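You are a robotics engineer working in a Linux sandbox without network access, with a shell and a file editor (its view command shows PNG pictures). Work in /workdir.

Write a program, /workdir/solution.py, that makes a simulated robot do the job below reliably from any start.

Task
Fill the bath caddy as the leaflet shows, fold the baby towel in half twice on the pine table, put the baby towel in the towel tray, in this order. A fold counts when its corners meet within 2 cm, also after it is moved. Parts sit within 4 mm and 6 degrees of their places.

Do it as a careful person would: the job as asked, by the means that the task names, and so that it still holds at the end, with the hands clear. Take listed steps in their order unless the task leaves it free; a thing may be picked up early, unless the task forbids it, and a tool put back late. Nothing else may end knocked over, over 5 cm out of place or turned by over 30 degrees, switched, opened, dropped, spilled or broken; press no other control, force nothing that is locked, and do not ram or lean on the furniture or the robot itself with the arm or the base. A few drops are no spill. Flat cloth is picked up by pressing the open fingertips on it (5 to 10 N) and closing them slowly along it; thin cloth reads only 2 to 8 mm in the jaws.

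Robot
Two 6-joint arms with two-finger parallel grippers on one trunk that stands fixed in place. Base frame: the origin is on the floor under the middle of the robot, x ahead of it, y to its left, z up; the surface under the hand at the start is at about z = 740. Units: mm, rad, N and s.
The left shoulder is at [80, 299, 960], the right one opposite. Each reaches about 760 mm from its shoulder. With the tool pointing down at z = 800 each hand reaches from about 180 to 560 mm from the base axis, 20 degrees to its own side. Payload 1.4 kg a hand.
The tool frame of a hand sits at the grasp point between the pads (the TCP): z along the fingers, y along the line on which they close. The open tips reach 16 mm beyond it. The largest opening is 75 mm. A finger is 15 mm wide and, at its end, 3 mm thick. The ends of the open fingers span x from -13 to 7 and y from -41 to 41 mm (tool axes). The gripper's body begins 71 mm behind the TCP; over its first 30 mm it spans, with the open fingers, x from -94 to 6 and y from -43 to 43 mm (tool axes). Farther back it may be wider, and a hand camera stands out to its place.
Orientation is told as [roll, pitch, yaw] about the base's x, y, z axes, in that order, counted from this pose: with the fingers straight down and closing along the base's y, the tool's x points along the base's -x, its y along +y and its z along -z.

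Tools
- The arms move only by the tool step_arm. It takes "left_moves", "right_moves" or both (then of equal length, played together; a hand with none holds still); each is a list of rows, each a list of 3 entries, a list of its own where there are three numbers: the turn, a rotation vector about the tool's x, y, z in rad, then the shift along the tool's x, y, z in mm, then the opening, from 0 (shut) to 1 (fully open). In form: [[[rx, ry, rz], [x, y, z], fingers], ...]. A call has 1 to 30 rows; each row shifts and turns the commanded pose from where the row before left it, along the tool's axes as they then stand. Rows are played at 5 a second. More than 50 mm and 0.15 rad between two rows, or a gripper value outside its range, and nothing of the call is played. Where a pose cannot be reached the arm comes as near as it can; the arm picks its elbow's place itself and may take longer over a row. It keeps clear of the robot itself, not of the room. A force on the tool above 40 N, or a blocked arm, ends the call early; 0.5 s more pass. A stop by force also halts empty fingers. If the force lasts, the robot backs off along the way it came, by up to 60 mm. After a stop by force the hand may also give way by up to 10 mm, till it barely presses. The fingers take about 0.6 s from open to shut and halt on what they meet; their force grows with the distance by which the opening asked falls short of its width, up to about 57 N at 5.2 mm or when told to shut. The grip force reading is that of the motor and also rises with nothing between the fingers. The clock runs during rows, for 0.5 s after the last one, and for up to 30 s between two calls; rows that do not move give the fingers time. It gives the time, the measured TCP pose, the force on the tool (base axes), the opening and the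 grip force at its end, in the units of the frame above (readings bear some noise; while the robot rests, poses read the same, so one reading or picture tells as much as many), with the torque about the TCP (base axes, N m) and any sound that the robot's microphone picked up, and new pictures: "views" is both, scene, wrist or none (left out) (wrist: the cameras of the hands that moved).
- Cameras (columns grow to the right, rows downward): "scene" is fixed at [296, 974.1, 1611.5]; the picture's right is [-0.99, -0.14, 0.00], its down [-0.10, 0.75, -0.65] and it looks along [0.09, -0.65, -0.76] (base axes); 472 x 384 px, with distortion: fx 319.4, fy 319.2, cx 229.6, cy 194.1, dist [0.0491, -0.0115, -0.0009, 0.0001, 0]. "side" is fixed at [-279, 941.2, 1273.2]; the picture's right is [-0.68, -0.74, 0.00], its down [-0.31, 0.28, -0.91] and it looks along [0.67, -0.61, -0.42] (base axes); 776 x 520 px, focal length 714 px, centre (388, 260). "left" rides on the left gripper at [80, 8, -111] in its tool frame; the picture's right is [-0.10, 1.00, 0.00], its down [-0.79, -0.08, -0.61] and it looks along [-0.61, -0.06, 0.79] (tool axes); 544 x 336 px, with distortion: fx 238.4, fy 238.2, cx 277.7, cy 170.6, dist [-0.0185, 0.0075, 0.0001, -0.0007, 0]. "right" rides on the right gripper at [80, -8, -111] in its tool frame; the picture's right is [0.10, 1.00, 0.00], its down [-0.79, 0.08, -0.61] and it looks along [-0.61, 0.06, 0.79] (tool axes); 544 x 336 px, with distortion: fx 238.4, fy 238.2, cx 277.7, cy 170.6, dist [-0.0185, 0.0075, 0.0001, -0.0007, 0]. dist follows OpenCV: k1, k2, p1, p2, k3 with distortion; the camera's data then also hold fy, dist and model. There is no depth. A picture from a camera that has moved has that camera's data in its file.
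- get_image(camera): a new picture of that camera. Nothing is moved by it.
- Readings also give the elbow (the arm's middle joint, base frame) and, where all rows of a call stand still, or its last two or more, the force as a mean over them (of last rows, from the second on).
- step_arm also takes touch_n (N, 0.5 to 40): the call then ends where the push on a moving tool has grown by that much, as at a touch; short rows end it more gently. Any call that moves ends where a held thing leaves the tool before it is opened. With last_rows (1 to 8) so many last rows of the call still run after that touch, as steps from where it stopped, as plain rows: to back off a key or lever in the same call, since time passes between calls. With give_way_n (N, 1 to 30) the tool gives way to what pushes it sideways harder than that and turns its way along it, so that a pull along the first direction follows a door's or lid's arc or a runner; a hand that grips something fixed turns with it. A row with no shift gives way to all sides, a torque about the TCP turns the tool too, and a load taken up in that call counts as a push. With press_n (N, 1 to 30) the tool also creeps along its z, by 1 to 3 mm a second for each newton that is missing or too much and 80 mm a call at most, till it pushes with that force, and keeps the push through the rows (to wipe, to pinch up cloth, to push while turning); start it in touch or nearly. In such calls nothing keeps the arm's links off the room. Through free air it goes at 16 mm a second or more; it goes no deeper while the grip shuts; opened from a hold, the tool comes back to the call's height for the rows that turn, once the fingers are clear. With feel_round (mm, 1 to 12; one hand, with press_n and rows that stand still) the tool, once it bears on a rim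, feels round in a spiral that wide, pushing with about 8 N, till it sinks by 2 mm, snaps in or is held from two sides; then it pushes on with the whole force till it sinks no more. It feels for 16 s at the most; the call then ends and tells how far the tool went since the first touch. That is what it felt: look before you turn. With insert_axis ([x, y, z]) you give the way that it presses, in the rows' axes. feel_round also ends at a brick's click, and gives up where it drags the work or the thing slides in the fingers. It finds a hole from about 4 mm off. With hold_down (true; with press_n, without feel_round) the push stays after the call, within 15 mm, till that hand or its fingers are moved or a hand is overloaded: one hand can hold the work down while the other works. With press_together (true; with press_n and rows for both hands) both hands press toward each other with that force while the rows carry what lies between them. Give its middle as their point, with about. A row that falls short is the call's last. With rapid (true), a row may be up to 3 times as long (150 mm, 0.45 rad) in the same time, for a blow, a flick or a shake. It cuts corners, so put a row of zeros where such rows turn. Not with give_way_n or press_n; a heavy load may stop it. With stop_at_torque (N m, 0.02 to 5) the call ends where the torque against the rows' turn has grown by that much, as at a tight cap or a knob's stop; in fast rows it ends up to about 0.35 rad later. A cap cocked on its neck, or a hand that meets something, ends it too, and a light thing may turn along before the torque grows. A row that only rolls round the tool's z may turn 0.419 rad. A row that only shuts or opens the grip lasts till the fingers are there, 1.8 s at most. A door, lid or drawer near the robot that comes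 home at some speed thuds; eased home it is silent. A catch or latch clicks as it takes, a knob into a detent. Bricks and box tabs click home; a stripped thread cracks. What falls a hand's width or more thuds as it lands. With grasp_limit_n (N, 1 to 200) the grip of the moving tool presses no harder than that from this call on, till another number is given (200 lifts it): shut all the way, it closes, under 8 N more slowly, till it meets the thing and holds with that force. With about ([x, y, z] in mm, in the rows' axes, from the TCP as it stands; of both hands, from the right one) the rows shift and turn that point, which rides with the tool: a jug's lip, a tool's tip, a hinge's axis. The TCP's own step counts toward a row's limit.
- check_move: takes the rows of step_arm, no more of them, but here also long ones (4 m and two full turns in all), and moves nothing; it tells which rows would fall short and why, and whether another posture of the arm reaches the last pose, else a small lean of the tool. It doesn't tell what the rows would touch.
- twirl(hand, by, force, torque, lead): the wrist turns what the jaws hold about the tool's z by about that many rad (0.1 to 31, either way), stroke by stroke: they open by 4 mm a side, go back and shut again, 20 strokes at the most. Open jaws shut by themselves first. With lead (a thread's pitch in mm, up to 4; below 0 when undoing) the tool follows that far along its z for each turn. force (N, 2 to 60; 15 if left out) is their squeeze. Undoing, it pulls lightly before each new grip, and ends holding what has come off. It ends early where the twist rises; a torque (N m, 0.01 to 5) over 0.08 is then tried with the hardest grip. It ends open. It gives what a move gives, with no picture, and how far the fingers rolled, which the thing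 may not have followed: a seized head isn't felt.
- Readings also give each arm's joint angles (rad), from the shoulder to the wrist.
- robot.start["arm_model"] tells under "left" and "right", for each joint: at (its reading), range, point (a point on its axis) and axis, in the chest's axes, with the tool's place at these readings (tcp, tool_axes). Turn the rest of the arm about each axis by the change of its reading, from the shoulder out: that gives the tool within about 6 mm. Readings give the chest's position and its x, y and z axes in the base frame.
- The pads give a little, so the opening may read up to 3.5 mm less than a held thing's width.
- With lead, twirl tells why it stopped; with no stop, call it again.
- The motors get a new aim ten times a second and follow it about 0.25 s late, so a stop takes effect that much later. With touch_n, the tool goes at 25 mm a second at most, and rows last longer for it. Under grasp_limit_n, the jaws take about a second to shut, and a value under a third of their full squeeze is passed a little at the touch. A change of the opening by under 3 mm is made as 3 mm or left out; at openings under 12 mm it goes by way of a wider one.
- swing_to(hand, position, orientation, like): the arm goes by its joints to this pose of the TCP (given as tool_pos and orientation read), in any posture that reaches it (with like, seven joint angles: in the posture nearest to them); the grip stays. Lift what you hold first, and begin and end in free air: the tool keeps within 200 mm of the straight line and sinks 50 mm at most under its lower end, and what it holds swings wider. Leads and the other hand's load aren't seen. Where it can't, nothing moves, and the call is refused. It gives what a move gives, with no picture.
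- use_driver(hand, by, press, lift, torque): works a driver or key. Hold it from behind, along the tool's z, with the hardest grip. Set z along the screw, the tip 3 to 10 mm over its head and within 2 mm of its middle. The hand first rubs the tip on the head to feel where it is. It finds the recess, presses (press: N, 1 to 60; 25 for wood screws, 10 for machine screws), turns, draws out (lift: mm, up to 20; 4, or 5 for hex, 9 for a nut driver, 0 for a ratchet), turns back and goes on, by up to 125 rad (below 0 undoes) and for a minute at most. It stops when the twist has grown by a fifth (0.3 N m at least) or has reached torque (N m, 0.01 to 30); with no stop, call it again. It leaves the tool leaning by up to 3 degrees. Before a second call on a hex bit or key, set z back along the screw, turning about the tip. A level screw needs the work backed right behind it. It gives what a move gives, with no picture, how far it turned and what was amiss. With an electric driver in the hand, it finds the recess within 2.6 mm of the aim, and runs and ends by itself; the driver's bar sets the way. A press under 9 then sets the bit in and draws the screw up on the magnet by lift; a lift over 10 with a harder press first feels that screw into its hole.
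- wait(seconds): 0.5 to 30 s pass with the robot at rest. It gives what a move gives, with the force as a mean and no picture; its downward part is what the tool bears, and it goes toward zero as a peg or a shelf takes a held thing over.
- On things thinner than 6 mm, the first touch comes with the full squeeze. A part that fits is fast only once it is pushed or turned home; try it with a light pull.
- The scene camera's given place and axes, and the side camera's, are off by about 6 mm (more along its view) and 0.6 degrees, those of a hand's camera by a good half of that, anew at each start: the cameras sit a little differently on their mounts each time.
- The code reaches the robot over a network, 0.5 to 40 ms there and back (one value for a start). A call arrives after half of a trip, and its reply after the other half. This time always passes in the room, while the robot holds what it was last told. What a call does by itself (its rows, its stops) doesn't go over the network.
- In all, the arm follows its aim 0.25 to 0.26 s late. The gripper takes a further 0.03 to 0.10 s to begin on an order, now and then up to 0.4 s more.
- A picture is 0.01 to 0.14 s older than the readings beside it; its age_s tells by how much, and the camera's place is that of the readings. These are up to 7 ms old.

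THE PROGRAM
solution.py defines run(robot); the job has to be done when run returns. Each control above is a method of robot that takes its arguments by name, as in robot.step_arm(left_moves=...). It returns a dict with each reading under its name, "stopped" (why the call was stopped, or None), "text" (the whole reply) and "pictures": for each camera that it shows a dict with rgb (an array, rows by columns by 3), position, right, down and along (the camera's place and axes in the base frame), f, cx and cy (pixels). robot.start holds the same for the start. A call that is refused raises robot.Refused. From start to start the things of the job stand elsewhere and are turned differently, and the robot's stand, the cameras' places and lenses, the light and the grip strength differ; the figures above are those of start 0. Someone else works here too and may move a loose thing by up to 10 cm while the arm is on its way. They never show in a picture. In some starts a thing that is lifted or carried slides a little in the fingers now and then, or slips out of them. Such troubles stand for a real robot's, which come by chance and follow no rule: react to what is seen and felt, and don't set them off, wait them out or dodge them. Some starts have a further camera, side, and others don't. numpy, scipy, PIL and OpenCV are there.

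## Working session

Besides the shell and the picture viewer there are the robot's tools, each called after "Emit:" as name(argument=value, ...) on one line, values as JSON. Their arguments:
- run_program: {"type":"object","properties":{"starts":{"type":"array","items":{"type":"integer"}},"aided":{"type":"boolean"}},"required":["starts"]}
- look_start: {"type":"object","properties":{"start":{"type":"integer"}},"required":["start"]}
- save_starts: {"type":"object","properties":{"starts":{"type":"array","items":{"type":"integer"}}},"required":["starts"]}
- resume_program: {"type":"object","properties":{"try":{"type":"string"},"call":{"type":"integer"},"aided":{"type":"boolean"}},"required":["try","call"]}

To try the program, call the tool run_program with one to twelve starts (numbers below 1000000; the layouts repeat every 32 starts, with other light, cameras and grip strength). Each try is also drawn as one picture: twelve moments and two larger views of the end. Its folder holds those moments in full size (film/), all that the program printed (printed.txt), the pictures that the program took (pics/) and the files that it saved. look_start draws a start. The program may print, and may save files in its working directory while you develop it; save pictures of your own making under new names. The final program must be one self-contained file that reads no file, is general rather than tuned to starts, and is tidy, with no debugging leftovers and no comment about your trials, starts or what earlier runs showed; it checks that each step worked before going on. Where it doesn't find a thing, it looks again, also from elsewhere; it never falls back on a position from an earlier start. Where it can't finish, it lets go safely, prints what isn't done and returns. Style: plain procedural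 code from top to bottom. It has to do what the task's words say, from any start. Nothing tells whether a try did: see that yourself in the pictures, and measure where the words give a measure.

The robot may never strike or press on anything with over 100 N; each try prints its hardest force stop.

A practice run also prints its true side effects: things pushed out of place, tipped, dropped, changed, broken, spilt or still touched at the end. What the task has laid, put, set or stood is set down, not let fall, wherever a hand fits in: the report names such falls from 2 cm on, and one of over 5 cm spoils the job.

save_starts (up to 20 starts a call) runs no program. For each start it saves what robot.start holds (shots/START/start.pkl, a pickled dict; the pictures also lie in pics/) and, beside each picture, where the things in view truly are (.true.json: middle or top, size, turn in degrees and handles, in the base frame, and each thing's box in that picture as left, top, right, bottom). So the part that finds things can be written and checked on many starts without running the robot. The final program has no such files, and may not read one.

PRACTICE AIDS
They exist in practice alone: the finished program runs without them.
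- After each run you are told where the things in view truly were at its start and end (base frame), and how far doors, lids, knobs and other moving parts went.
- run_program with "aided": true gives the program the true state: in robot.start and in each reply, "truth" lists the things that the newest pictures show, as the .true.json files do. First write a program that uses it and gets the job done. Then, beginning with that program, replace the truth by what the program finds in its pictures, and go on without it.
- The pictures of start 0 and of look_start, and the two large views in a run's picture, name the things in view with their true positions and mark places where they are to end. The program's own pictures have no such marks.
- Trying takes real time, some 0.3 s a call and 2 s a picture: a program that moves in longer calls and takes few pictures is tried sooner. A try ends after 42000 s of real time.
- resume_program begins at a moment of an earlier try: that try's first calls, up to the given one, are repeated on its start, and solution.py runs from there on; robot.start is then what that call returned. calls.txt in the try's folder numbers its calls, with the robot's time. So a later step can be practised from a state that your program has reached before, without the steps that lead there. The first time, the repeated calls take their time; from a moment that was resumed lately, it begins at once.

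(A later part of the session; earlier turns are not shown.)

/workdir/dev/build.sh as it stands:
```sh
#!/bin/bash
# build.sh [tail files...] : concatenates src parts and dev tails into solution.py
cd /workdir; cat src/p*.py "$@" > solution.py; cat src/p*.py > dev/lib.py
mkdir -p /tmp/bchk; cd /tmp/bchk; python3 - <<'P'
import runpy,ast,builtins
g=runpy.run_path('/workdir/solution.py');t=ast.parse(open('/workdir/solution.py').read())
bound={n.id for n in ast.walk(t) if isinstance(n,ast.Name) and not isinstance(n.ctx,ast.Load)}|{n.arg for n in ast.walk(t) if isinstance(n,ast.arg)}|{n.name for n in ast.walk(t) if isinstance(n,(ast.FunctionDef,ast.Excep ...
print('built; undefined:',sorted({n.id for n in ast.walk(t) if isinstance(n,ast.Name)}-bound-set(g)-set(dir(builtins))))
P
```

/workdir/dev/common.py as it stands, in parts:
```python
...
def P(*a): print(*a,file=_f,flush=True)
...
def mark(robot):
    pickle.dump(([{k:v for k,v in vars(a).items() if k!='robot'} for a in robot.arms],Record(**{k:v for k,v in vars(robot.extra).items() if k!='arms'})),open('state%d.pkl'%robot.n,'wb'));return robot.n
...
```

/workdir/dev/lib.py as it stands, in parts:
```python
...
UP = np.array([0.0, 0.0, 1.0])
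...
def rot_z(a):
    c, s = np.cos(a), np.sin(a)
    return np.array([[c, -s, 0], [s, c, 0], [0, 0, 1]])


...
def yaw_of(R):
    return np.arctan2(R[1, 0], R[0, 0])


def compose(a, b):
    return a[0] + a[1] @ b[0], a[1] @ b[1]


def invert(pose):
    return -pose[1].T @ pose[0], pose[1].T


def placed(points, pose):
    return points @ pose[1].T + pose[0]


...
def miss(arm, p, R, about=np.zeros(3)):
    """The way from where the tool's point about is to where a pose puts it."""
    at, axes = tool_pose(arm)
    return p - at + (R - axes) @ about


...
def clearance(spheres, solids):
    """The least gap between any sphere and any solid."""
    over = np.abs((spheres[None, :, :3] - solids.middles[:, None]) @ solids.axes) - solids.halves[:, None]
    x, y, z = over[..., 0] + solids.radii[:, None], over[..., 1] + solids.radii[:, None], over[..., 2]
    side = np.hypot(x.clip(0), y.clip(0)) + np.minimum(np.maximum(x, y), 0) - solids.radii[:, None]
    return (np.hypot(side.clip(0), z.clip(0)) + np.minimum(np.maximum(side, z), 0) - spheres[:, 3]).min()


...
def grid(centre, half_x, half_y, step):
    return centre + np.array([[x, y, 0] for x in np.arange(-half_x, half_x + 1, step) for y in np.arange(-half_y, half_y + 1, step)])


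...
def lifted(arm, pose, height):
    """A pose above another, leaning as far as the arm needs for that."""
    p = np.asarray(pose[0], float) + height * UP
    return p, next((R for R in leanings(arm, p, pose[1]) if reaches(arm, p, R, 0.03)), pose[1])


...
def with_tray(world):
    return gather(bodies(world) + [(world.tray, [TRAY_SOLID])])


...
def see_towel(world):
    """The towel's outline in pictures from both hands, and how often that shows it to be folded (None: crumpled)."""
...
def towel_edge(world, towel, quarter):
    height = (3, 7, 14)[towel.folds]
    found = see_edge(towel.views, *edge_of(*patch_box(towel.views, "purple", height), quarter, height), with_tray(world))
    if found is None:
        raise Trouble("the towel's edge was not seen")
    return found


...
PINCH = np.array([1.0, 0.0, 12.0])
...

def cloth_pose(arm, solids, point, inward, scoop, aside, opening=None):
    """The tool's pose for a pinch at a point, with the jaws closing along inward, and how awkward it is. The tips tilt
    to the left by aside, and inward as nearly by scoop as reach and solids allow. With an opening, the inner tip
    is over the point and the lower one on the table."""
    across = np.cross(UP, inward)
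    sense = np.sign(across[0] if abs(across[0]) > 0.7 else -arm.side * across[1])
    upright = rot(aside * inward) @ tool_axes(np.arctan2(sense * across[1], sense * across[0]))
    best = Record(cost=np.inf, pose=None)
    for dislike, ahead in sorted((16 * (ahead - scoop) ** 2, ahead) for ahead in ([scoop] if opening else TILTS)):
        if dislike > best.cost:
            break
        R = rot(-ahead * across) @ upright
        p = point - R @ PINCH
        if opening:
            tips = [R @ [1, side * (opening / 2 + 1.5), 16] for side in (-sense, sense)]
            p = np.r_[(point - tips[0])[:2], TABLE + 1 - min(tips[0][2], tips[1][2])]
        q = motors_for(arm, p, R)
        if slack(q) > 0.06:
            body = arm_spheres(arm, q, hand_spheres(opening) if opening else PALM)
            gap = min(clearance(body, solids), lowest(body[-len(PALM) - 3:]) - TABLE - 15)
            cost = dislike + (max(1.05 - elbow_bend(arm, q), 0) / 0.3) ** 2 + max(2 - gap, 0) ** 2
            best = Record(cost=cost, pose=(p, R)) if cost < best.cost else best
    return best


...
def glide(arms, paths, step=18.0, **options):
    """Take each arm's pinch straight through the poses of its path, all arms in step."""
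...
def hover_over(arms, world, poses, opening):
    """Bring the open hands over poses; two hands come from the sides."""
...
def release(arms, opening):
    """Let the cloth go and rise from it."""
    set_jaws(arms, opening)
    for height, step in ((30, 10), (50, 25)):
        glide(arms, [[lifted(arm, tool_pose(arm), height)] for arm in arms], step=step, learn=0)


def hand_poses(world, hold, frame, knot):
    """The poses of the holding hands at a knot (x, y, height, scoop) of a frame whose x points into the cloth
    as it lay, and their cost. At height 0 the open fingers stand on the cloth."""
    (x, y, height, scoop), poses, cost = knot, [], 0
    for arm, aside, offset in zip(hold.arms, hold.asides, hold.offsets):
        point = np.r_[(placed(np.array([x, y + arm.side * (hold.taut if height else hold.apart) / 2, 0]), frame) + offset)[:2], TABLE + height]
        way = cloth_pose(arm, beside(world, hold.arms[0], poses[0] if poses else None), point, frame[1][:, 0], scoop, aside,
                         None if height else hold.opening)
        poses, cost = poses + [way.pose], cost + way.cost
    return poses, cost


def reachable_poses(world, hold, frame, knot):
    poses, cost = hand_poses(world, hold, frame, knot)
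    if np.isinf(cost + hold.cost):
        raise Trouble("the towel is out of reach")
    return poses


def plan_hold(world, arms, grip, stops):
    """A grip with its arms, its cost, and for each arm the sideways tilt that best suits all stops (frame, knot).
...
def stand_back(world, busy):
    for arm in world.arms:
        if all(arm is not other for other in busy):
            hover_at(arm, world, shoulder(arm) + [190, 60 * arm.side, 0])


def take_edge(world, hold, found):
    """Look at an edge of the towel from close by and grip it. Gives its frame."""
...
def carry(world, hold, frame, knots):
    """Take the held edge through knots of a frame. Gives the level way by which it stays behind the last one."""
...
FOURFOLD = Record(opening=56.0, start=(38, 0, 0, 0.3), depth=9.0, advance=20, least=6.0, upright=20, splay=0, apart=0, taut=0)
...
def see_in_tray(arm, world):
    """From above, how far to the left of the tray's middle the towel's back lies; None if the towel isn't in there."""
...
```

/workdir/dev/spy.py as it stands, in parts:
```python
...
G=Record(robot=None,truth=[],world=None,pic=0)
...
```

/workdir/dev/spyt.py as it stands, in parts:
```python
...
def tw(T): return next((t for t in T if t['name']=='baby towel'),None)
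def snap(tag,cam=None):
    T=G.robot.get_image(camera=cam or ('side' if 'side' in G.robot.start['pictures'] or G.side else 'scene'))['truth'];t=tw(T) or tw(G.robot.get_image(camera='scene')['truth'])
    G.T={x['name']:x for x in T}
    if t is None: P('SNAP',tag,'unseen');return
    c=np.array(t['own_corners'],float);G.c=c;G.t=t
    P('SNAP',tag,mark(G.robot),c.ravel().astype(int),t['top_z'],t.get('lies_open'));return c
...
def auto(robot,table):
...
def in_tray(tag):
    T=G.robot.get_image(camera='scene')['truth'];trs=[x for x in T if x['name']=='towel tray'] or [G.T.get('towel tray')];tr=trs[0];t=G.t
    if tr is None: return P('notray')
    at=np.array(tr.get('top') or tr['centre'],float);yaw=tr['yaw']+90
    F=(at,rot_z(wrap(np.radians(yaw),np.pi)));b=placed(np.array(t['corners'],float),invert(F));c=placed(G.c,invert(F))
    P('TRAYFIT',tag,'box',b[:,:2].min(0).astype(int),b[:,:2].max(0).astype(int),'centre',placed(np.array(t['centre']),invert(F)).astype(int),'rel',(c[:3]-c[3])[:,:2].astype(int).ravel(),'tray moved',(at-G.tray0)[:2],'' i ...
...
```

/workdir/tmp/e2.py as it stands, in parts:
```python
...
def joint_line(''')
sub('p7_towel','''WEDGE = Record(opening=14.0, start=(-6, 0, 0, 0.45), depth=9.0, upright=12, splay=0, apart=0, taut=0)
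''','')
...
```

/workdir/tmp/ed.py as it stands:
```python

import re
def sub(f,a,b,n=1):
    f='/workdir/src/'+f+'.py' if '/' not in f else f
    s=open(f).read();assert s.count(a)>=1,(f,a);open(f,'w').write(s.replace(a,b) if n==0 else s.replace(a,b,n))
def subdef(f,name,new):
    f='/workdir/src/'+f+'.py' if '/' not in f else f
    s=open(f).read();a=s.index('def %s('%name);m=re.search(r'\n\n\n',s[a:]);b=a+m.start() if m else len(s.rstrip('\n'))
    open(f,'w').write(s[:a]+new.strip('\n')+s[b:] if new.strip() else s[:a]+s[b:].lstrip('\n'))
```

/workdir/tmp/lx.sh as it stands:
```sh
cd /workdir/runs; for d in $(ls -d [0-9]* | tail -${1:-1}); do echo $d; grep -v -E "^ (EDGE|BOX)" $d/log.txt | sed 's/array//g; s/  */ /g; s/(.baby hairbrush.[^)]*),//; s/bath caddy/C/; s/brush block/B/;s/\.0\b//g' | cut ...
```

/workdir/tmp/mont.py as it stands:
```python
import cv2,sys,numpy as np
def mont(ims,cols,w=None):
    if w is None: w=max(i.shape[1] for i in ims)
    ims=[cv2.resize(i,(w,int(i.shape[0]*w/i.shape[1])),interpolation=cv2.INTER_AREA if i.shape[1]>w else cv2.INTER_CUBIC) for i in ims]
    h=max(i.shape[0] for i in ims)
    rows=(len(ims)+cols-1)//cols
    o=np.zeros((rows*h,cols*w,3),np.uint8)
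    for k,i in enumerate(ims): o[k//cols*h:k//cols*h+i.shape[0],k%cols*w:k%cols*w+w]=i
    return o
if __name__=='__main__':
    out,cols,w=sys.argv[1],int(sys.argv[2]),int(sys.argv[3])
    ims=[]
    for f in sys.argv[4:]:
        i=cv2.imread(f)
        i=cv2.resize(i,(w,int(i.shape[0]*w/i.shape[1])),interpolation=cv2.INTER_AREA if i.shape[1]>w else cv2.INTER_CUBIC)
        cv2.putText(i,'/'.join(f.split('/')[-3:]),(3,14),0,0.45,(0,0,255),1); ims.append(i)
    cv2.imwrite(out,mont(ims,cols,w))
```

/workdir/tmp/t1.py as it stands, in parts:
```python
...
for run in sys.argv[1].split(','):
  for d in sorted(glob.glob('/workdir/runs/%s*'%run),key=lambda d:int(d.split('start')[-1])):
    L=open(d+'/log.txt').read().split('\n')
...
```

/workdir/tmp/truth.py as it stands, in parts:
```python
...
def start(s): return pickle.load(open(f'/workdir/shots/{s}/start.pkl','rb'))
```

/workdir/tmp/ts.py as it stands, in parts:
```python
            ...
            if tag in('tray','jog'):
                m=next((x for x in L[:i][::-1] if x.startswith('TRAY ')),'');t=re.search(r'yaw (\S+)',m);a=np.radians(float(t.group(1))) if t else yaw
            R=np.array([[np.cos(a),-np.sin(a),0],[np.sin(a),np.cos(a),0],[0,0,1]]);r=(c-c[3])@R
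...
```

```bash
cd /workdir/tmp && cat > tc.py <<'E'
# tc.py RUN STAGE: corner evolution during a stage
import sys,re,glob,numpy as np
def f(v): return '(%3d %3d %3d)'%tuple(np.round(v))
for d in sorted(sum((glob.glob('/workdir/runs/%s*'%r) for r in sys.argv[1].split(',')),[])):
    L=open(d+'/log.txt').read().split('\n');on=False;yaw=0
    for l in L:
        if l.startswith('STAGE'):
            on=l.split()[1]==sys.argv[2]
            if on: print(d.split('/')[-1])
        if not on: continue
        if l.startswith((' EDGE','TRAY ')) and 'yaw' in l:
            y=np.radians(float(re.search(r'yaw (\S+)',l)[1]))
            if l[0]==' ': yaw=y;k=0
            else: ty=y
        if l.startswith('SNAP') and '[' in l:
            c=np.array(l[l.index('[')+1:l.index(']')].split(),float).reshape(4,3);k+=1;a=ty if k>2 and sys.argv[2]=='2' else yaw
            R=np.array([[np.cos(a),-np.sin(a),0],[np.sin(a),np.cos(a),0],[0,0,1]]);r=(c-c[3])@R
            print('  %-5s %s z%2d'%(l.split()[1],l.split()[2],c[3,2]-740),f(r[0]),f(r[1]),f(r[2]),'L4-L3',f(r[2]-r[1]))
E
python3 tc.py 093_start6,093_start9,093_start13,093_start14,093_start12 2; python3 -c "import mujoco" 2>&1 | tail -1; cat zv.py | head -30
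```

```text
093_start12
  grip  911 z 3 ( -6  13   6) ( -7  14  14) (-13   1  18) L4-L3 ( -6 -12   4)
  carry 913 z 3 ( -6  13   6) ( -6  14  14) (-13   1  19) L4-L3 ( -7 -12   5)
  carry 915 z 3 ( -6  13   5) ( -5  14  11) ( -9   4  17) L4-L3 ( -4 -10   6)
  carry 919 z 7 ( -6   6   6) ( -6   7  14) ( -8  -7  19) L4-L3 ( -2 -15   5)
  tray  923 z 7 ( -6   6   6) ( -5   8  13) ( -6  -9  19) L4-L3 ( -1 -16   6)
  jog   937 z 7 ( -6   1   6) ( -5   2  13) ( -3 -11  19) L4-L3 (  3 -13   6)
093_start13
  grip  768 z 3 ( -5  11   7) (  3   5  12) ( -3  -3  19) L4-L3 ( -6  -8   7)
  carry 770 z 3 ( -5  11   7) (  3   4  13) ( -3  -4  20) L4-L3 ( -6  -8   7)
  carry 772 z 3 ( -5  10   5) (  4   5   9) (  2  -3  17) L4-L3 ( -2  -8   8)
  carry 776 z 7 ( -6   4   8) (  2   1  13) (  0 -12  20) L4-L3 ( -2 -13   7)
  tray  780 z 7 ( -5   5   8) (  3   2  13) (  3 -13  20) L4-L3 (  0 -15   7)
  jog   794 z 7 ( -6   1   9) (  3   2  15) (  6 -12  20) L4-L3 (  3 -14   5)
093_start14
  grip  765 z 3 ( -2  10   7) (  4   3  13) ( -5  -9  19) L4-L3 ( -9 -12   6)
  carry 767 z 3 ( -2  10   8) (  5   3  13) ( -5  -9  19) L4-L3 (-10 -12   6)
  carry 769 z 3 ( -1  10   6) (  5   5  10) (  3 -13  17) L4-L3 ( -3 -18   7)
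  carry 773 z 7 ( -4   7   8) (  3   5  14) (  1 -16  19) L4-L3 ( -2 -21   5)
  tray  777 z 7 ( -4   7   8) (  3   5  14) (  1 -17  19) L4-L3 ( -2 -22   5)
  jog   791 z 7 ( -3   3   8) (  3   3  14) (  4 -16  20) L4-L3 (  1 -19   6)
093_start6
  grip  725 z 3 ( -6  15   6) (  1   7  11) (-17   7  19) L4-L3 (-18   0   8)
  carry 727 z 3 ( -6  14   6) (  1   6  11) (-17   6  19) L4-L3 (-18   0   8)
  carry 729 z 3 ( -7  15   5) (  2   9   9) ( -5   0  17) L4-L3 ( -7  -9   8)
  carry 733 z 7 ( -8   8   6) (  0   5  11) ( -6  -8  18) L4-L3 ( -5 -13   7)
  tray  737 z 7 ( -8   8   6) (  0   5  11) ( -6  -9  18) L4-L3 ( -5 -14   7)
  jog   751 z 7 ( -6   2   6) (  0   2  12) ( -3  -9  19) L4-L3 ( -3 -11   7)
093_start9
  grip  861 z 3 (  1   7   8) (  5   3  14) (  1 -10  19) L4-L3 ( -4 -13   5)
  carry 863 z 3 (  0   7   8) (  4   3  14) (  0  -9  19) L4-L3 ( -4 -12   5)
  carry 865 z 3 (  0   6   6) (  7   4  12) (  2 -14  18) L4-L3 ( -4 -18   6)
  carry 869 z 7 (  0   1   8) (  9   0  15) (  9 -26  18) L4-L3 (  1 -26   3)
  tray  873 z 7 (  0   1   8) (  9   0  15) (  9 -26  18) L4-L3 (  1 -26   3)
  jog   888 z 7 (  0   1   8) (  8   1  15) ( 13 -21  18) L4-L3 (  5 -22   3)
# zv.py size RUN:n:x,y,z ... : zoom saved hand views round a point
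from data import *
from mont import mont
ims=[];size=float(sys.argv[1])
for arg in sys.argv[2:]:
    run,n,pt=arg.split(':');pt=np.array(eval(pt),float)
    have=sorted(int(f.split('/v')[-1][:-4]) for f in glob.glob('/workdir/runs/%s/v*.pkl'%run));n=min(have,key=lambda k:abs(k-int(n)))
    v,T=pickle.load(open('/workdir/runs/%s/v%s.pkl'%(run,n),'rb'));v=unpack(v);im=v.rgb[...,::-1].copy()
    m=project(v,pt[None])[0];w=int(size*238/((pt-v.p)@v.R[:,2]))
    im=cv2.resize(cv2.getRectSubPix(im,(w,int(w*.75)),(float(m[0]),float(m[1]))),(480,360),interpolation=cv2.INTER_CUBIC)[::-1,::-1].copy()
    cv2.putText(im,run[-2:]+' %d'%n,(5,15),0,.5,(0,0,255));ims.append(im)
cv2.imwrite('/workdir/tmp/a.png',mont(ims,min(3,len(ims))))
```

```bash
cd /workdir/tmp && python3 zv.py 300 093_start9:890:494,-277,760 093_start14:793:365,-214,760 093_start8:1120:477,-176,760 093_start23:826:462,-248,760 093_start12:939:343,-177,760 093_start15:975:398,-196,760
```

```text
(no output)
```

View /workdir/tmp/a.png

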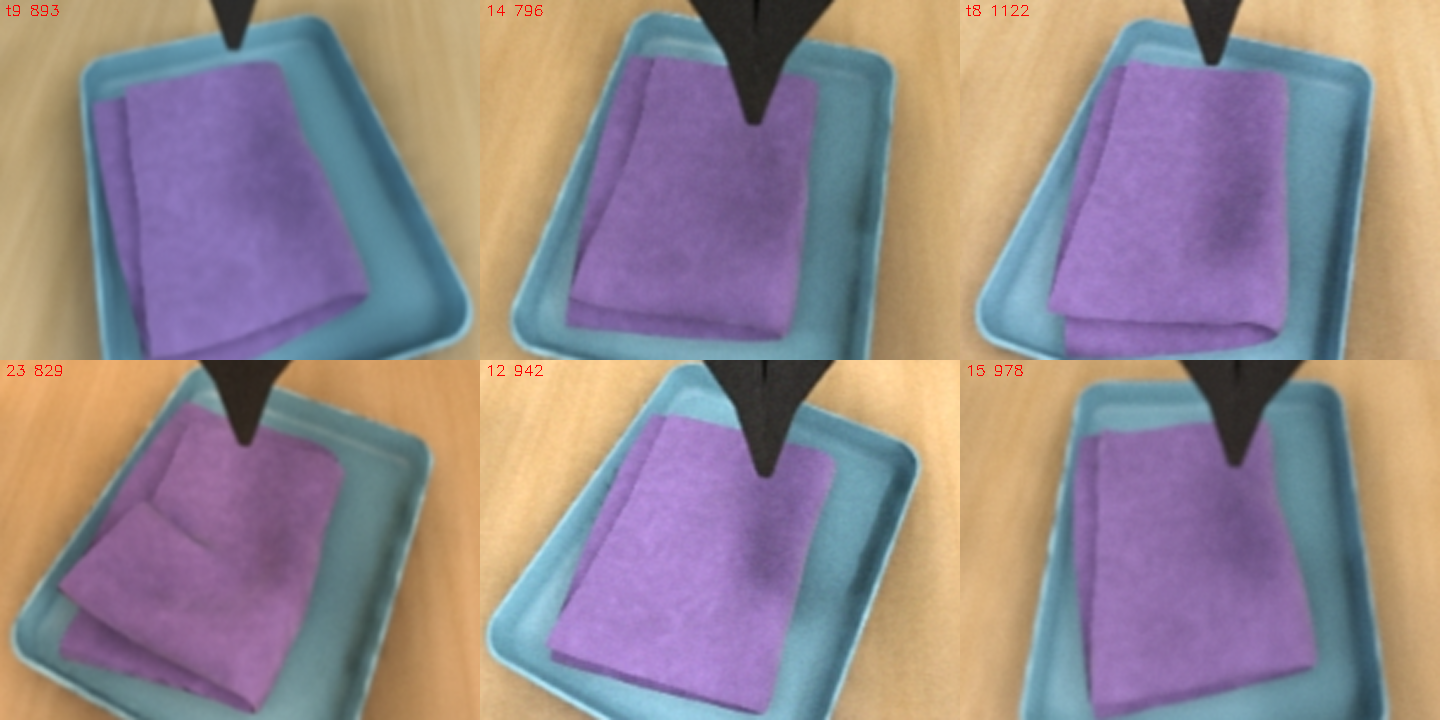

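```bash
cd /workdir && grep -h "INTRAY\|SNAP jog" runs/079_start30/log.txt runs/079_start23/log.txt runs/079_start26/log.txt runs/079_start18/log.txt | cut -c1-20; grep -n "def resume" -A12 dev/common.py | cut -c1-200; cat > dev/tail_x.py <<'E'

def rub(arm,world,a,b,height,lean=0):
    frame = compose(world.tray, (np.zeros(3), rot_z(np.pi / 2)))
    knots = [(y, -x, height, lean) for x,y in (a,b)]
    hold = plan_hold(world, [arm], FOURFOLD, [(frame, knot) for knot in knots])
    first, last = (reachable_poses(world, hold, frame, knot)[0] for knot in knots)
    hover_over([arm], world, [first], 0)
    glide([arm], [[lifted(arm, first, 16)]], step=10, learn=0.6)
    glide([arm], [[first]], step=4, learn=0);m0=-miss(arm,*first,PINCH)
    glide([arm], [[last]], step=4, learn=0);m1=-miss(arm,*last,PINCH);state(' held')
    release([arm], 0);state('rub %s %s h%d'%(a,b,height),m0,m1)
def state(tag,*a):
    T=G.robot.get_image(camera='scene')['truth'];t=tw(T);c=placed(np.array(t['own_corners'],float),invert(G.robot.extra.tray))[[3,0,1,2]]
    P('ST',tag,' '.join('(%d %d %d)'%tuple(np.round(p)) for p in c),'max %.0f'%max(np.linalg.norm((p-q)[:2]) for p in c for q in c),*a);return c
def run(robot):
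    robot,L,Rt=auto(robot,TABLE_);world=robot.extra
    try:
        c=state('start');x=int(c[3,0])-25
        for h in (24,21,18):
            rub(Rt,world,(x,25),(x-9,43),h)
        see_in_tray(Rt,world)
    except Exception: P(traceback.format_exc()[-600:])
E
```

```text
INTRAY 196
SNAP jog 209 [ 617 -
SNAP jog 223 [ 617 -
INTRAY 191
SNAP jog 204 [ 545 -
INTRAY 190
SNAP jog 203 [ 583 -
INTRAY 218
SNAP jog 231 [418 -1
37:def resume(robot,run,n):
38-    import os
39-    robot=Counted(robot,n);f='/workdir/runs/%s/state%d.pkl'%(run,n)
40-    L,Rt,robot.extra=load_state(robot,f if os.path.exists(f) else '/workdir/runs/%s/state.pkl'%run);robot.arms=[L,Rt];return robot,L,Rt
```

```bash
cd /workdir && echo "TABLE_=[('079_start30',209),('079_start23',204),('079_start26',203),('079_start18',231)]" >> dev/tail_x.py && dev/build.sh dev/common.py dev/spy.py dev/spyt.py dev/tail_x.py
```

```text
built; undefined: ['RESUME']
```

Emit:
resume_program(try="079_start30", call=209, aided=true)

```text
start 30: the program ran to its end; ended at 339 s after 36 calls; force stops 0; side effects: none; picture: runs/094_start30/film.png
truly, at the start (base frame, mm): bath caddy middle [547.0, 278.0, 760.0], turned -90.0 degrees; bath foam bottle middle [741.0, 368.0, 802.0], turned -3.0 degrees; shampoo bottle middle [651.0, 606.0, 799.0], turned 52.0 degrees; body milk bottle middle [556.0, 579.0, 794.0], turned -13.0 degrees; massage oil bottle middle [302.0, 624.0, 789.0], turned -148.0 degrees; caddy divider middle [319.0, 497.0, 769.0], turned -71.0 degrees; caddy divider middle [336.0, 448.0, 769.0], turned -71.0 degrees; baby soap middle [547.0, 459.0, 752.0], turned 23.0 degrees; cream jar middle [404.0, 360.0, 763.0], turned 4.0 degrees; little duck middle [443.0,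 488.0, 764.0], turned -135.0 degrees; baby hairbrush middle [312.0, 244.0, 805.0], turned -127.0 degrees; bath thermometer middle [363.0, 209.0, 797.0], turned -127.0 degrees; baby towel middle [480.0, 6.0, 745.0], its own corners [[298.0, 116.0, 743.0], [328.0, -142.0, 743.0], [659.0, -82.0, 743.0], [636.0, 143.0, 743.0]], 96% lying open; pine table top [645.0, 150.0, 740.0], turned -90.0 degrees; towel tray top [545.0, -323.0, 744.0], turned -98.0 degrees; slotted block middle [328.0, 472.0, 750.0], turned -71.0 degrees
truly, at the end (base frame, mm): bath caddy middle [547.0, 278.0, 760.0], turned -90.0 degrees; bath foam bottle middle [741.0, 368.0, 802.0], turned -3.0 degrees; shampoo bottle middle [651.0, 606.0, 799.0], turned 52.0 degrees; body milk bottle middle [556.0, 579.0, 794.0], turned -13.0 degrees; massage oil bottle middle [302.0, 624.0, 789.0], turned -148.0 degrees; caddy divider middle [319.0, 497.0, 769.0], turned -71.0 degrees; caddy divider middle [336.0, 448.0, 769.0], turned -71.0 degrees; baby soap middle [547.0, 459.0, 752.0], turned 23.0 degrees; cream jar middle [404.0, 360.0, 763.0], turned 4.0 degrees; little duck middle [443.0, 488.0, 764.0], turned -135.0 degrees; baby hairbrush middle [312.0, 244.0, 805.0], turned -127.0 degrees; bath thermometer middle [363.0, 209.0, 797.0], turned -127.0 degrees; baby towel middle [542.0, -296.0, 758.0], its own corners [[594.0, -237.0, 788.0], [592.0, -237.0, 803.0], [614.0, -247.0, 790.0], [602.0, -236.0, 779.0]], 26% lying open; pine table top [645.0, 150.0, 740.0], turned -90.0 degrees; towel tray top [545.0, -323.0, 744.0], turned -98.0 degrees; towel tray middle [545.0, -323.0, 754.0], turned -98.0 degrees
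```

Emit:
resume_program(try="079_start26", call=203, aided=true)

```text
start 26: the program ran to its end; ended at 325 s after 36 calls; force stops 0; side effects: none; picture: runs/095_start26/film.png
truly, at the start (base frame, mm): bath caddy middle [461.0, 380.0, 760.0], turned -92.0 degrees; bath foam bottle middle [580.0, 413.0, 802.0], turned 55.0 degrees; shampoo bottle middle [230.0, 625.0, 799.0], turned -108.0 degrees; body milk bottle middle [423.0, 564.0, 794.0], turned 53.0 degrees; massage oil bottle middle [243.0, 767.0, 789.0], turned -127.0 degrees; caddy divider middle [378.0, 685.0, 769.0], turned -90.0 degrees; caddy divider middle [378.0, 633.0, 769.0], turned -90.0 degrees; baby soap middle [311.0, 541.0, 752.0], turned -128.0 degrees; cream jar middle [554.0, 668.0, 763.0], turned 103.0 degrees; little duck middle [269.0, 459.0, 764.0], turned -1.0 degrees; baby hairbrush middle [259.0, 353.0, 805.0], turned -119.0 degrees; bath thermometer middle [315.0, 326.0, 797.0], turned -118.0 degrees; baby towel middle [421.0, 116.0, 745.0], its own corners [[246.0, 236.0, 743.0], [260.0, -23.0, 743.0], [594.0, 17.0, 743.0], [584.0, 243.0, 743.0]], 95% lying open; pine table top [595.0, 250.0, 740.0], turned -90.0 degrees; towel tray top [490.0, -232.0, 744.0], turned -120.0 degrees; towel tray middle [490.0, -232.0, 754.0], turned -120.0 degrees
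truly, at the end (base frame, mm): bath caddy middle [461.0, 380.0, 760.0], turned -92.0 degrees; bath foam bottle middle [580.0, 413.0, 802.0], turned 55.0 degrees; shampoo bottle middle [230.0, 625.0, 799.0], turned -108.0 degrees; body milk bottle middle [423.0, 564.0, 794.0], turned 53.0 degrees; massage oil bottle middle [243.0, 767.0, 789.0], turned -127.0 degrees; caddy divider middle [378.0, 685.0, 769.0], turned -90.0 degrees; caddy divider middle [378.0, 633.0, 769.0], turned -90.0 degrees; baby soap middle [311.0, 541.0, 752.0], turned -128.0 degrees; cream jar middle [554.0, 668.0, 763.0], turned 103.0 degrees; little duck middle [269.0, 459.0, 764.0], turned -1.0 degrees; baby hairbrush middle [259.0, 353.0, 805.0], turned -119.0 degrees; bath thermometer middle [315.0, 326.0, 797.0], turned -118.0 degrees; baby towel middle [494.0, -210.0, 756.0], its own corners [[579.0, -182.0, 761.0], [582.0, -182.0, 769.0], [581.0, -192.0, 788.0], [585.0, -187.0, 747.0]], 27% lying open; pine table top [595.0, 250.0, 740.0], turned -90.0 degrees; towel tray top [490.0, -232.0, 744.0], turned -120.0 degrees; brush block middle [288.0, 341.0, 756.0], turned -118.0 degrees
```

```bash
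cd /workdir && grep -h "^ST\|Trace\|Error\|resumed\|ENDS" runs/094*/log.txt runs/095*/log.txt | cut -c1-200
```

```text
resumed 0.5 ('079_start30', 209)
ST start (67 87 7) (59 88 14) (66 89 20) (77 67 25) max 27
ST  held (59 89 19) (52 90 27) (53 97 40) (70 78 30) max 25
ST rub (52, 25) (43, 43) h24 (59 89 19) (52 90 27) (53 97 40) (70 78 29) max 25 [ 1.7 -0.8  5. ] [ 4.4 -6.4  1.8]
ST  held (51 91 30) (43 92 38) (42 94 53) (63 84 38) max 23
ST rub (52, 25) (43, 43) h21 (50 91 31) (42 92 39) (41 94 54) (61 85 39) max 22 [-0.1  0.9  4.7] [ 5.3 -7.8  4.7]
ST  held (44 94 39) (36 92 48) (35 91 63) (58 84 49) max 24
ST rub (52, 25) (43, 43) h18 (43 95 39) (35 92 48) (33 92 63) (56 86 50) max 24 [1.5 0.9 6.2] [ 6.6 -9.3  6.8]
ENDS 245 [-36.4]
resumed 0.4 ('079_start26', 203)
ST start (67 95 7) (59 97 14) (65 97 19) (70 81 28) max 19
ST  held (63 96 9) (56 97 22) (60 98 28) (63 83 41) max 16
ST rub (45, 25) (36, 43) h24 (63 96 8) (55 98 22) (60 98 28) (65 84 39) max 17 [ 0.3 -0.8  4.1] [ 0.1 -9.3  2.3]
ST  held (62 96 8) (55 98 22) (58 98 29) (63 83 50) max 16
ST rub (45, 25) (36, 43) h21 (62 96 8) (55 98 21) (59 99 29) (64 85 45) max 15 [-0.7 -1.   5.9] [ 1.2 -9.1  4.7]
ST  held (62 96 7) (54 97 21) (58 98 29) (61 84 54) max 15
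ST rub (45, 25) (36, 43) h18 (62 96 7) (54 97 21) (57 99 29) (61 90 48) max 10 [ 1.5 -0.4  8.2] [  2.  -10.    7.4]
ENDS 239 [-40.2]
```

```bash
cd /workdir/tmp; cp -r ../src ../src_093; python3 - <<'E'
from ed import *
sub('p7_towel','def cloth_pose(arm, solids, point, inward, scoop, aside, opening=None):','def cloth_pose(arm, solids, point, inward, sense, scoop, aside, opening=None):')
sub('p7_towel','''    sense = np.sign(across[0] if abs(across[0]) > 0.7 else -arm.side * across[1])
''','')
sub('p7_towel','''point, frame[1][:, 0], scoop, aside,
                         None if height else hold.opening)''','''point, frame[1][:, 0], 1 if poses else -1,
                         scoop, aside, None if height else hold.opening)''')
E
cat > ../dev/tail_x.py <<'E'

FLAT = Record(opening=60.0, upright=20, splay=0, apart=0, taut=0)
def turn_bundle(world, towel):
    solids,(p,R)=with_tray(world),towel.frame
    goal=min(grid(p,60,120,6),key=lambda s:max(125-clearance(np.array([[*s+5*UP,0]]),solids),0)**2+0.002*np.sum((s-p)**2))
    stops=[((p+(goal-p)*min(k,1),R@rot_z(np.pi*(0.75-t))),(0,0,18,0)) for k,t in ((0,0),(1,0.05),(1,0.25),(1,0.5))]
    hold=min((plan_hold(world,[arm],FLAT,stops) for arm in world.arms),key=lambda hold:hold.cost)
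    poses=[reachable_poses(world,hold,*stop)[0] for stop in stops]
    P('TURN',hold.arms[0].hand,hold.cost,hold.asides,p,goal)
    stand_back(world,hold.arms)
    hover_over(hold.arms,world,poses[:1],hold.opening)
    glide(hold.arms,[[lifted(hold.arms[0],poses[0],22)]],step=10,learn=0.6)
    glide(hold.arms,[poses[:1]],step=5,learn=0)
    glide(hold.arms,[poses[1:]],step=15,learn=0)
    release(hold.arms,hold.opening)
def state(tag,*a):
    c=snap(tag)[[3,0,1,2]];r=(c-c[0])@rot_z(G.yaw)
    P('ST',tag,G.robot.n,'z%d'%(c[0,2]-740),' '.join('(%d %d %d)'%tuple(np.round(p)) for p in r[1:]),'max %.0f'%max(np.linalg.norm((p-q)[:2]) for p in c for q in c),*a);return c
def hang_in(world,towel,grip,y=0):
    arm=world.arms[1]
    tray,found=world.tray,towel_edge(world,towel,1);G.yaw=yaw_of(found[0][1])-np.pi;state('turned')
    up=[(20,y,30,0.3),(50,y,110,0.3),(80,y,200,0.3)]
    way=[(70,y,200,0.3),(70,y,165,0.3),(20,y,130,0.3),(-35,y,80,0.3),(-60,y,24,0.3)]
    grip=Record(**{**vars(grip),'start':(grip.start[0],y,*grip.start[2:])})
    hold=plan_hold(world,[arm],grip,[(found[0],grip.start),(found[0],up[-1]),(tray,way[0]),(tray,way[-1])])
    edge=take_edge(world,hold,found);state('grip',arm.width)
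    carry(world,hold,edge,up);state('hang',arm.width)
    G.yaw=yaw_of(tray[1])-np.pi
    carry(world,hold,tray,way[:2]);state('over')
    carry(world,hold,tray,way[2:3])
    carry(world,hold,tray,way[3:]);state('down')
    release([arm],arm.width+30);state('end');in_tray('end');see_in_tray(arm,world)
def run(robot):
    robot,L,Rt=auto(robot,TABLE_);world=robot.extra;G.tray0=world.tray[0]
    try:
        towel=see_towel(world);G.yaw=yaw_of(towel.frame[1]);state('start')
        turn_bundle(world,towel)
        towel=see_towel(world);towel.folds=2;P('MARK',mark(robot))
        hang_in(world,towel,Record(opening=66.0, start=(46, 0, 0, 0.26), depth=9.0, advance=25, least=5.0, upright=20, splay=0, apart=0, taut=0),-12)
    except Exception: P(traceback.format_exc()[-600:])
TABLE_=[('079_start30',169),('079_start23',164),('079_start26',163),('079_start18',191),('079_start3',165)]
E
cd ..; dev/build.sh dev/common.py dev/spy.py dev/spyt.py dev/tail_x.py; cat tmp/tv.py | head -20; ls runs/079_start30/pics | tail -3;  ls runs/079_start26/pics | tail -3; ls runs/079_start3/pics | tail -3
```

```text
built; undefined: ['RESUME']
# tv.py RUN:n,n ... : zoomed crops of saved hand views round the towel, upright
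from data import *
from mont import mont
ims=[]
for arg in sys.argv[1:]:
    run,idx=arg.split(':')
    have=sorted(int(f.split('/v')[-1][:-4]) for f in glob.glob('/workdir/runs/%s/v*.pkl'%run))
    for n in idx.split(','):
        n=min(have,key=lambda k:abs(k-int(n)))
        v,T=pickle.load(open('/workdir/runs/%s/v%s.pkl'%(run,n),'rb'));v=unpack(v);im=v.rgb[...,::-1].copy()
        t=next((t for t in T if t['name']=='baby towel'),None)
        if t is None: continue
        px=project(v,np.array(t['corners'],float)).clip(0,[543,335]);m=(px.min(0)+px.max(0))/2;w=min(max(np.ptp(px,axis=0)*[1,1.33])*1.35+20,440);m=m.clip([w/2,w*.375],[544-w/2,336-w*.375])
        im=cv2.resize(cv2.getRectSubPix(im,(int(w),int(w*.75)),(float(m[0]),float(m[1]))),(400,300),interpolation=cv2.INTER_CUBIC)
        for k,q in enumerate(project(v,np.array(t['own_corners'],float))):
            x,y=((q-m)*400/int(w)+[200,150]).clip(-999,999).astype(int);cv2.circle(im,(int(x),int(y)),2,[(0,255,0),(0,255,255),(0,0,255),(255,255,255)][k],-1)
        im=im[::-1,::-1].copy();cv2.putText(im,run[-2:]+' %d'%n,(5,15),0,.5,(0,0,255));ims.append(im)
cv2.imwrite('/workdir/tmp/a.png',mont(ims,min(4,len(ims))))
258_scene.png
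262_right.json
262_right.png
235_scene.png
239_right.json
239_right.png
237_scene.png
241_right.json
241_right.png
```

Emit:
resume_program(try="079_start30", call=169, aided=true)

```text
start 30: the program ran to its end; ended at 354 s after 78 calls; force stops 0; side effects: none; picture: runs/096_start30/film.png
truly, at the start (base frame, mm): bath caddy middle [547.0, 278.0, 760.0], turned -90.0 degrees; bath foam bottle middle [741.0, 368.0, 802.0], turned -3.0 degrees; shampoo bottle middle [651.0, 606.0, 799.0], turned 52.0 degrees; body milk bottle middle [556.0, 579.0, 794.0], turned -13.0 degrees; massage oil bottle middle [302.0, 624.0, 789.0], turned -148.0 degrees; caddy divider middle [319.0, 497.0, 769.0], turned -71.0 degrees; caddy divider middle [336.0, 448.0, 769.0], turned -71.0 degrees; baby soap middle [547.0, 459.0, 752.0], turned 23.0 degrees; cream jar middle [404.0, 360.0, 763.0], turned 4.0 degrees; little duck middle [443.0, 488.0, 764.0], turned -135.0 degrees; baby hairbrush middle [312.0, 244.0, 805.0], turned -127.0 degrees; bath thermometer middle [363.0, 209.0, 797.0], turned -127.0 degrees; baby towel middle [480.0, 6.0, 745.0], its own corners [[298.0, 116.0, 743.0], [328.0, -142.0, 743.0], [659.0, -82.0, 743.0], [636.0, 143.0, 743.0]], 96% lying open; pine table top [645.0, 150.0, 740.0], turned -90.0 degrees; towel tray top [545.0, -323.0, 744.0], turned -98.0 degrees; slotted block middle [328.0, 472.0, 750.0], turned -71.0 degrees
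truly, at the end (base frame, mm): bath caddy middle [547.0, 278.0, 760.0], turned -90.0 degrees; bath foam bottle middle [741.0, 368.0, 802.0], turned -3.0 degrees; shampoo bottle middle [651.0, 606.0, 799.0], turned 52.0 degrees; body milk bottle middle [556.0, 579.0, 794.0], turned -13.0 degrees; massage oil bottle middle [302.0, 624.0, 789.0], turned -148.0 degrees; caddy divider middle [319.0, 497.0, 769.0], turned -71.0 degrees; caddy divider middle [336.0, 448.0, 769.0], turned -71.0 degrees; baby soap middle [547.0, 459.0, 752.0], turned 23.0 degrees; cream jar middle [404.0, 360.0, 763.0], turned 4.0 degrees; little duck middle [443.0, 488.0, 764.0], turned -135.0 degrees; baby hairbrush middle [312.0, 244.0, 805.0], turned -127.0 degrees; bath thermometer middle [363.0, 209.0, 797.0], turned -127.0 degrees; baby towel middle [543.0, -319.0, 756.0], its own corners [[464.0, -376.0, 751.0], [455.0, -375.0, 753.0], [454.0, -356.0, 766.0], [462.0, -368.0, 747.0]], 28% lying open; pine table top [645.0, 150.0, 740.0], turned -90.0 degrees; towel tray top [545.0, -323.0, 744.0], turned -98.0 degrees; towel tray middle [545.0, -323.0, 754.0], turned -98.0 degrees
```

```bash
cd /workdir && cat > tmp/st.sh <<'E'
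#!/bin/bash
cd /workdir/runs; for d in $(ls -d [0-9]* | tail -${1:-1}); do echo $d; grep -h "^ST \|Error\|Trouble\|^TURN\|^MARK\|TRAYFIT\|REGAIN\|VARIANT" $d/log.txt | tr -s ' ' | sed 's/centre.*tray moved//' | cut -c1-160; done
E
chmod +x tmp/st.sh; tmp/st.sh; ls runs/096*/ | head -30 | tr '\n' ' '
```

```text
096_start30
ST start 187 z3 (-9 5 7) (0 6 12) (-8 -10 18) max 18
TURN right 3.727367777169281e-29 [np.float64(6.661338147750939e-16)] [424.8 -45.6 740. ] [424.8 -45.6 740. ]
MARK 213
ST turned 214 z3 (-9 6 7) (1 6 12) (-7 -11 18) max 19
ST grip 225 z12 (-3 10 2) (-11 10 5) (-20 0 33) max 20 9.2
ST hang 228 z192 (-4 12 2) (-16 14 1) (-18 2 34) max 21 8.6
ST over 232 z153 (-3 11 4) (-18 9 0) (-19 7 34) max 21
ST down 237 z17 (-2 8 10) (-16 4 4) (-14 2 39) max 16
ST end 241 z7 (-3 8 4) (6 8 6) (10 -11 19) max 22
TRAYFIT end box [-83 -64] [88 67]  [-0.2 1.1] 
calls.txt film film.png land.txt log.txt pics printed.txt solution.py state187.pkl state194.pkl state213.pkl state214.pkl state224.pkl state225.pkl state227.pkl state228.pkl state231.pkl state232.pkl state234.pkl state236.pkl state237.pkl state241.pkl v174.pkl v178.pkl v182.pkl v186.pkl v201.pkl v205.pkl v209.pkl v213.pkl 
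```

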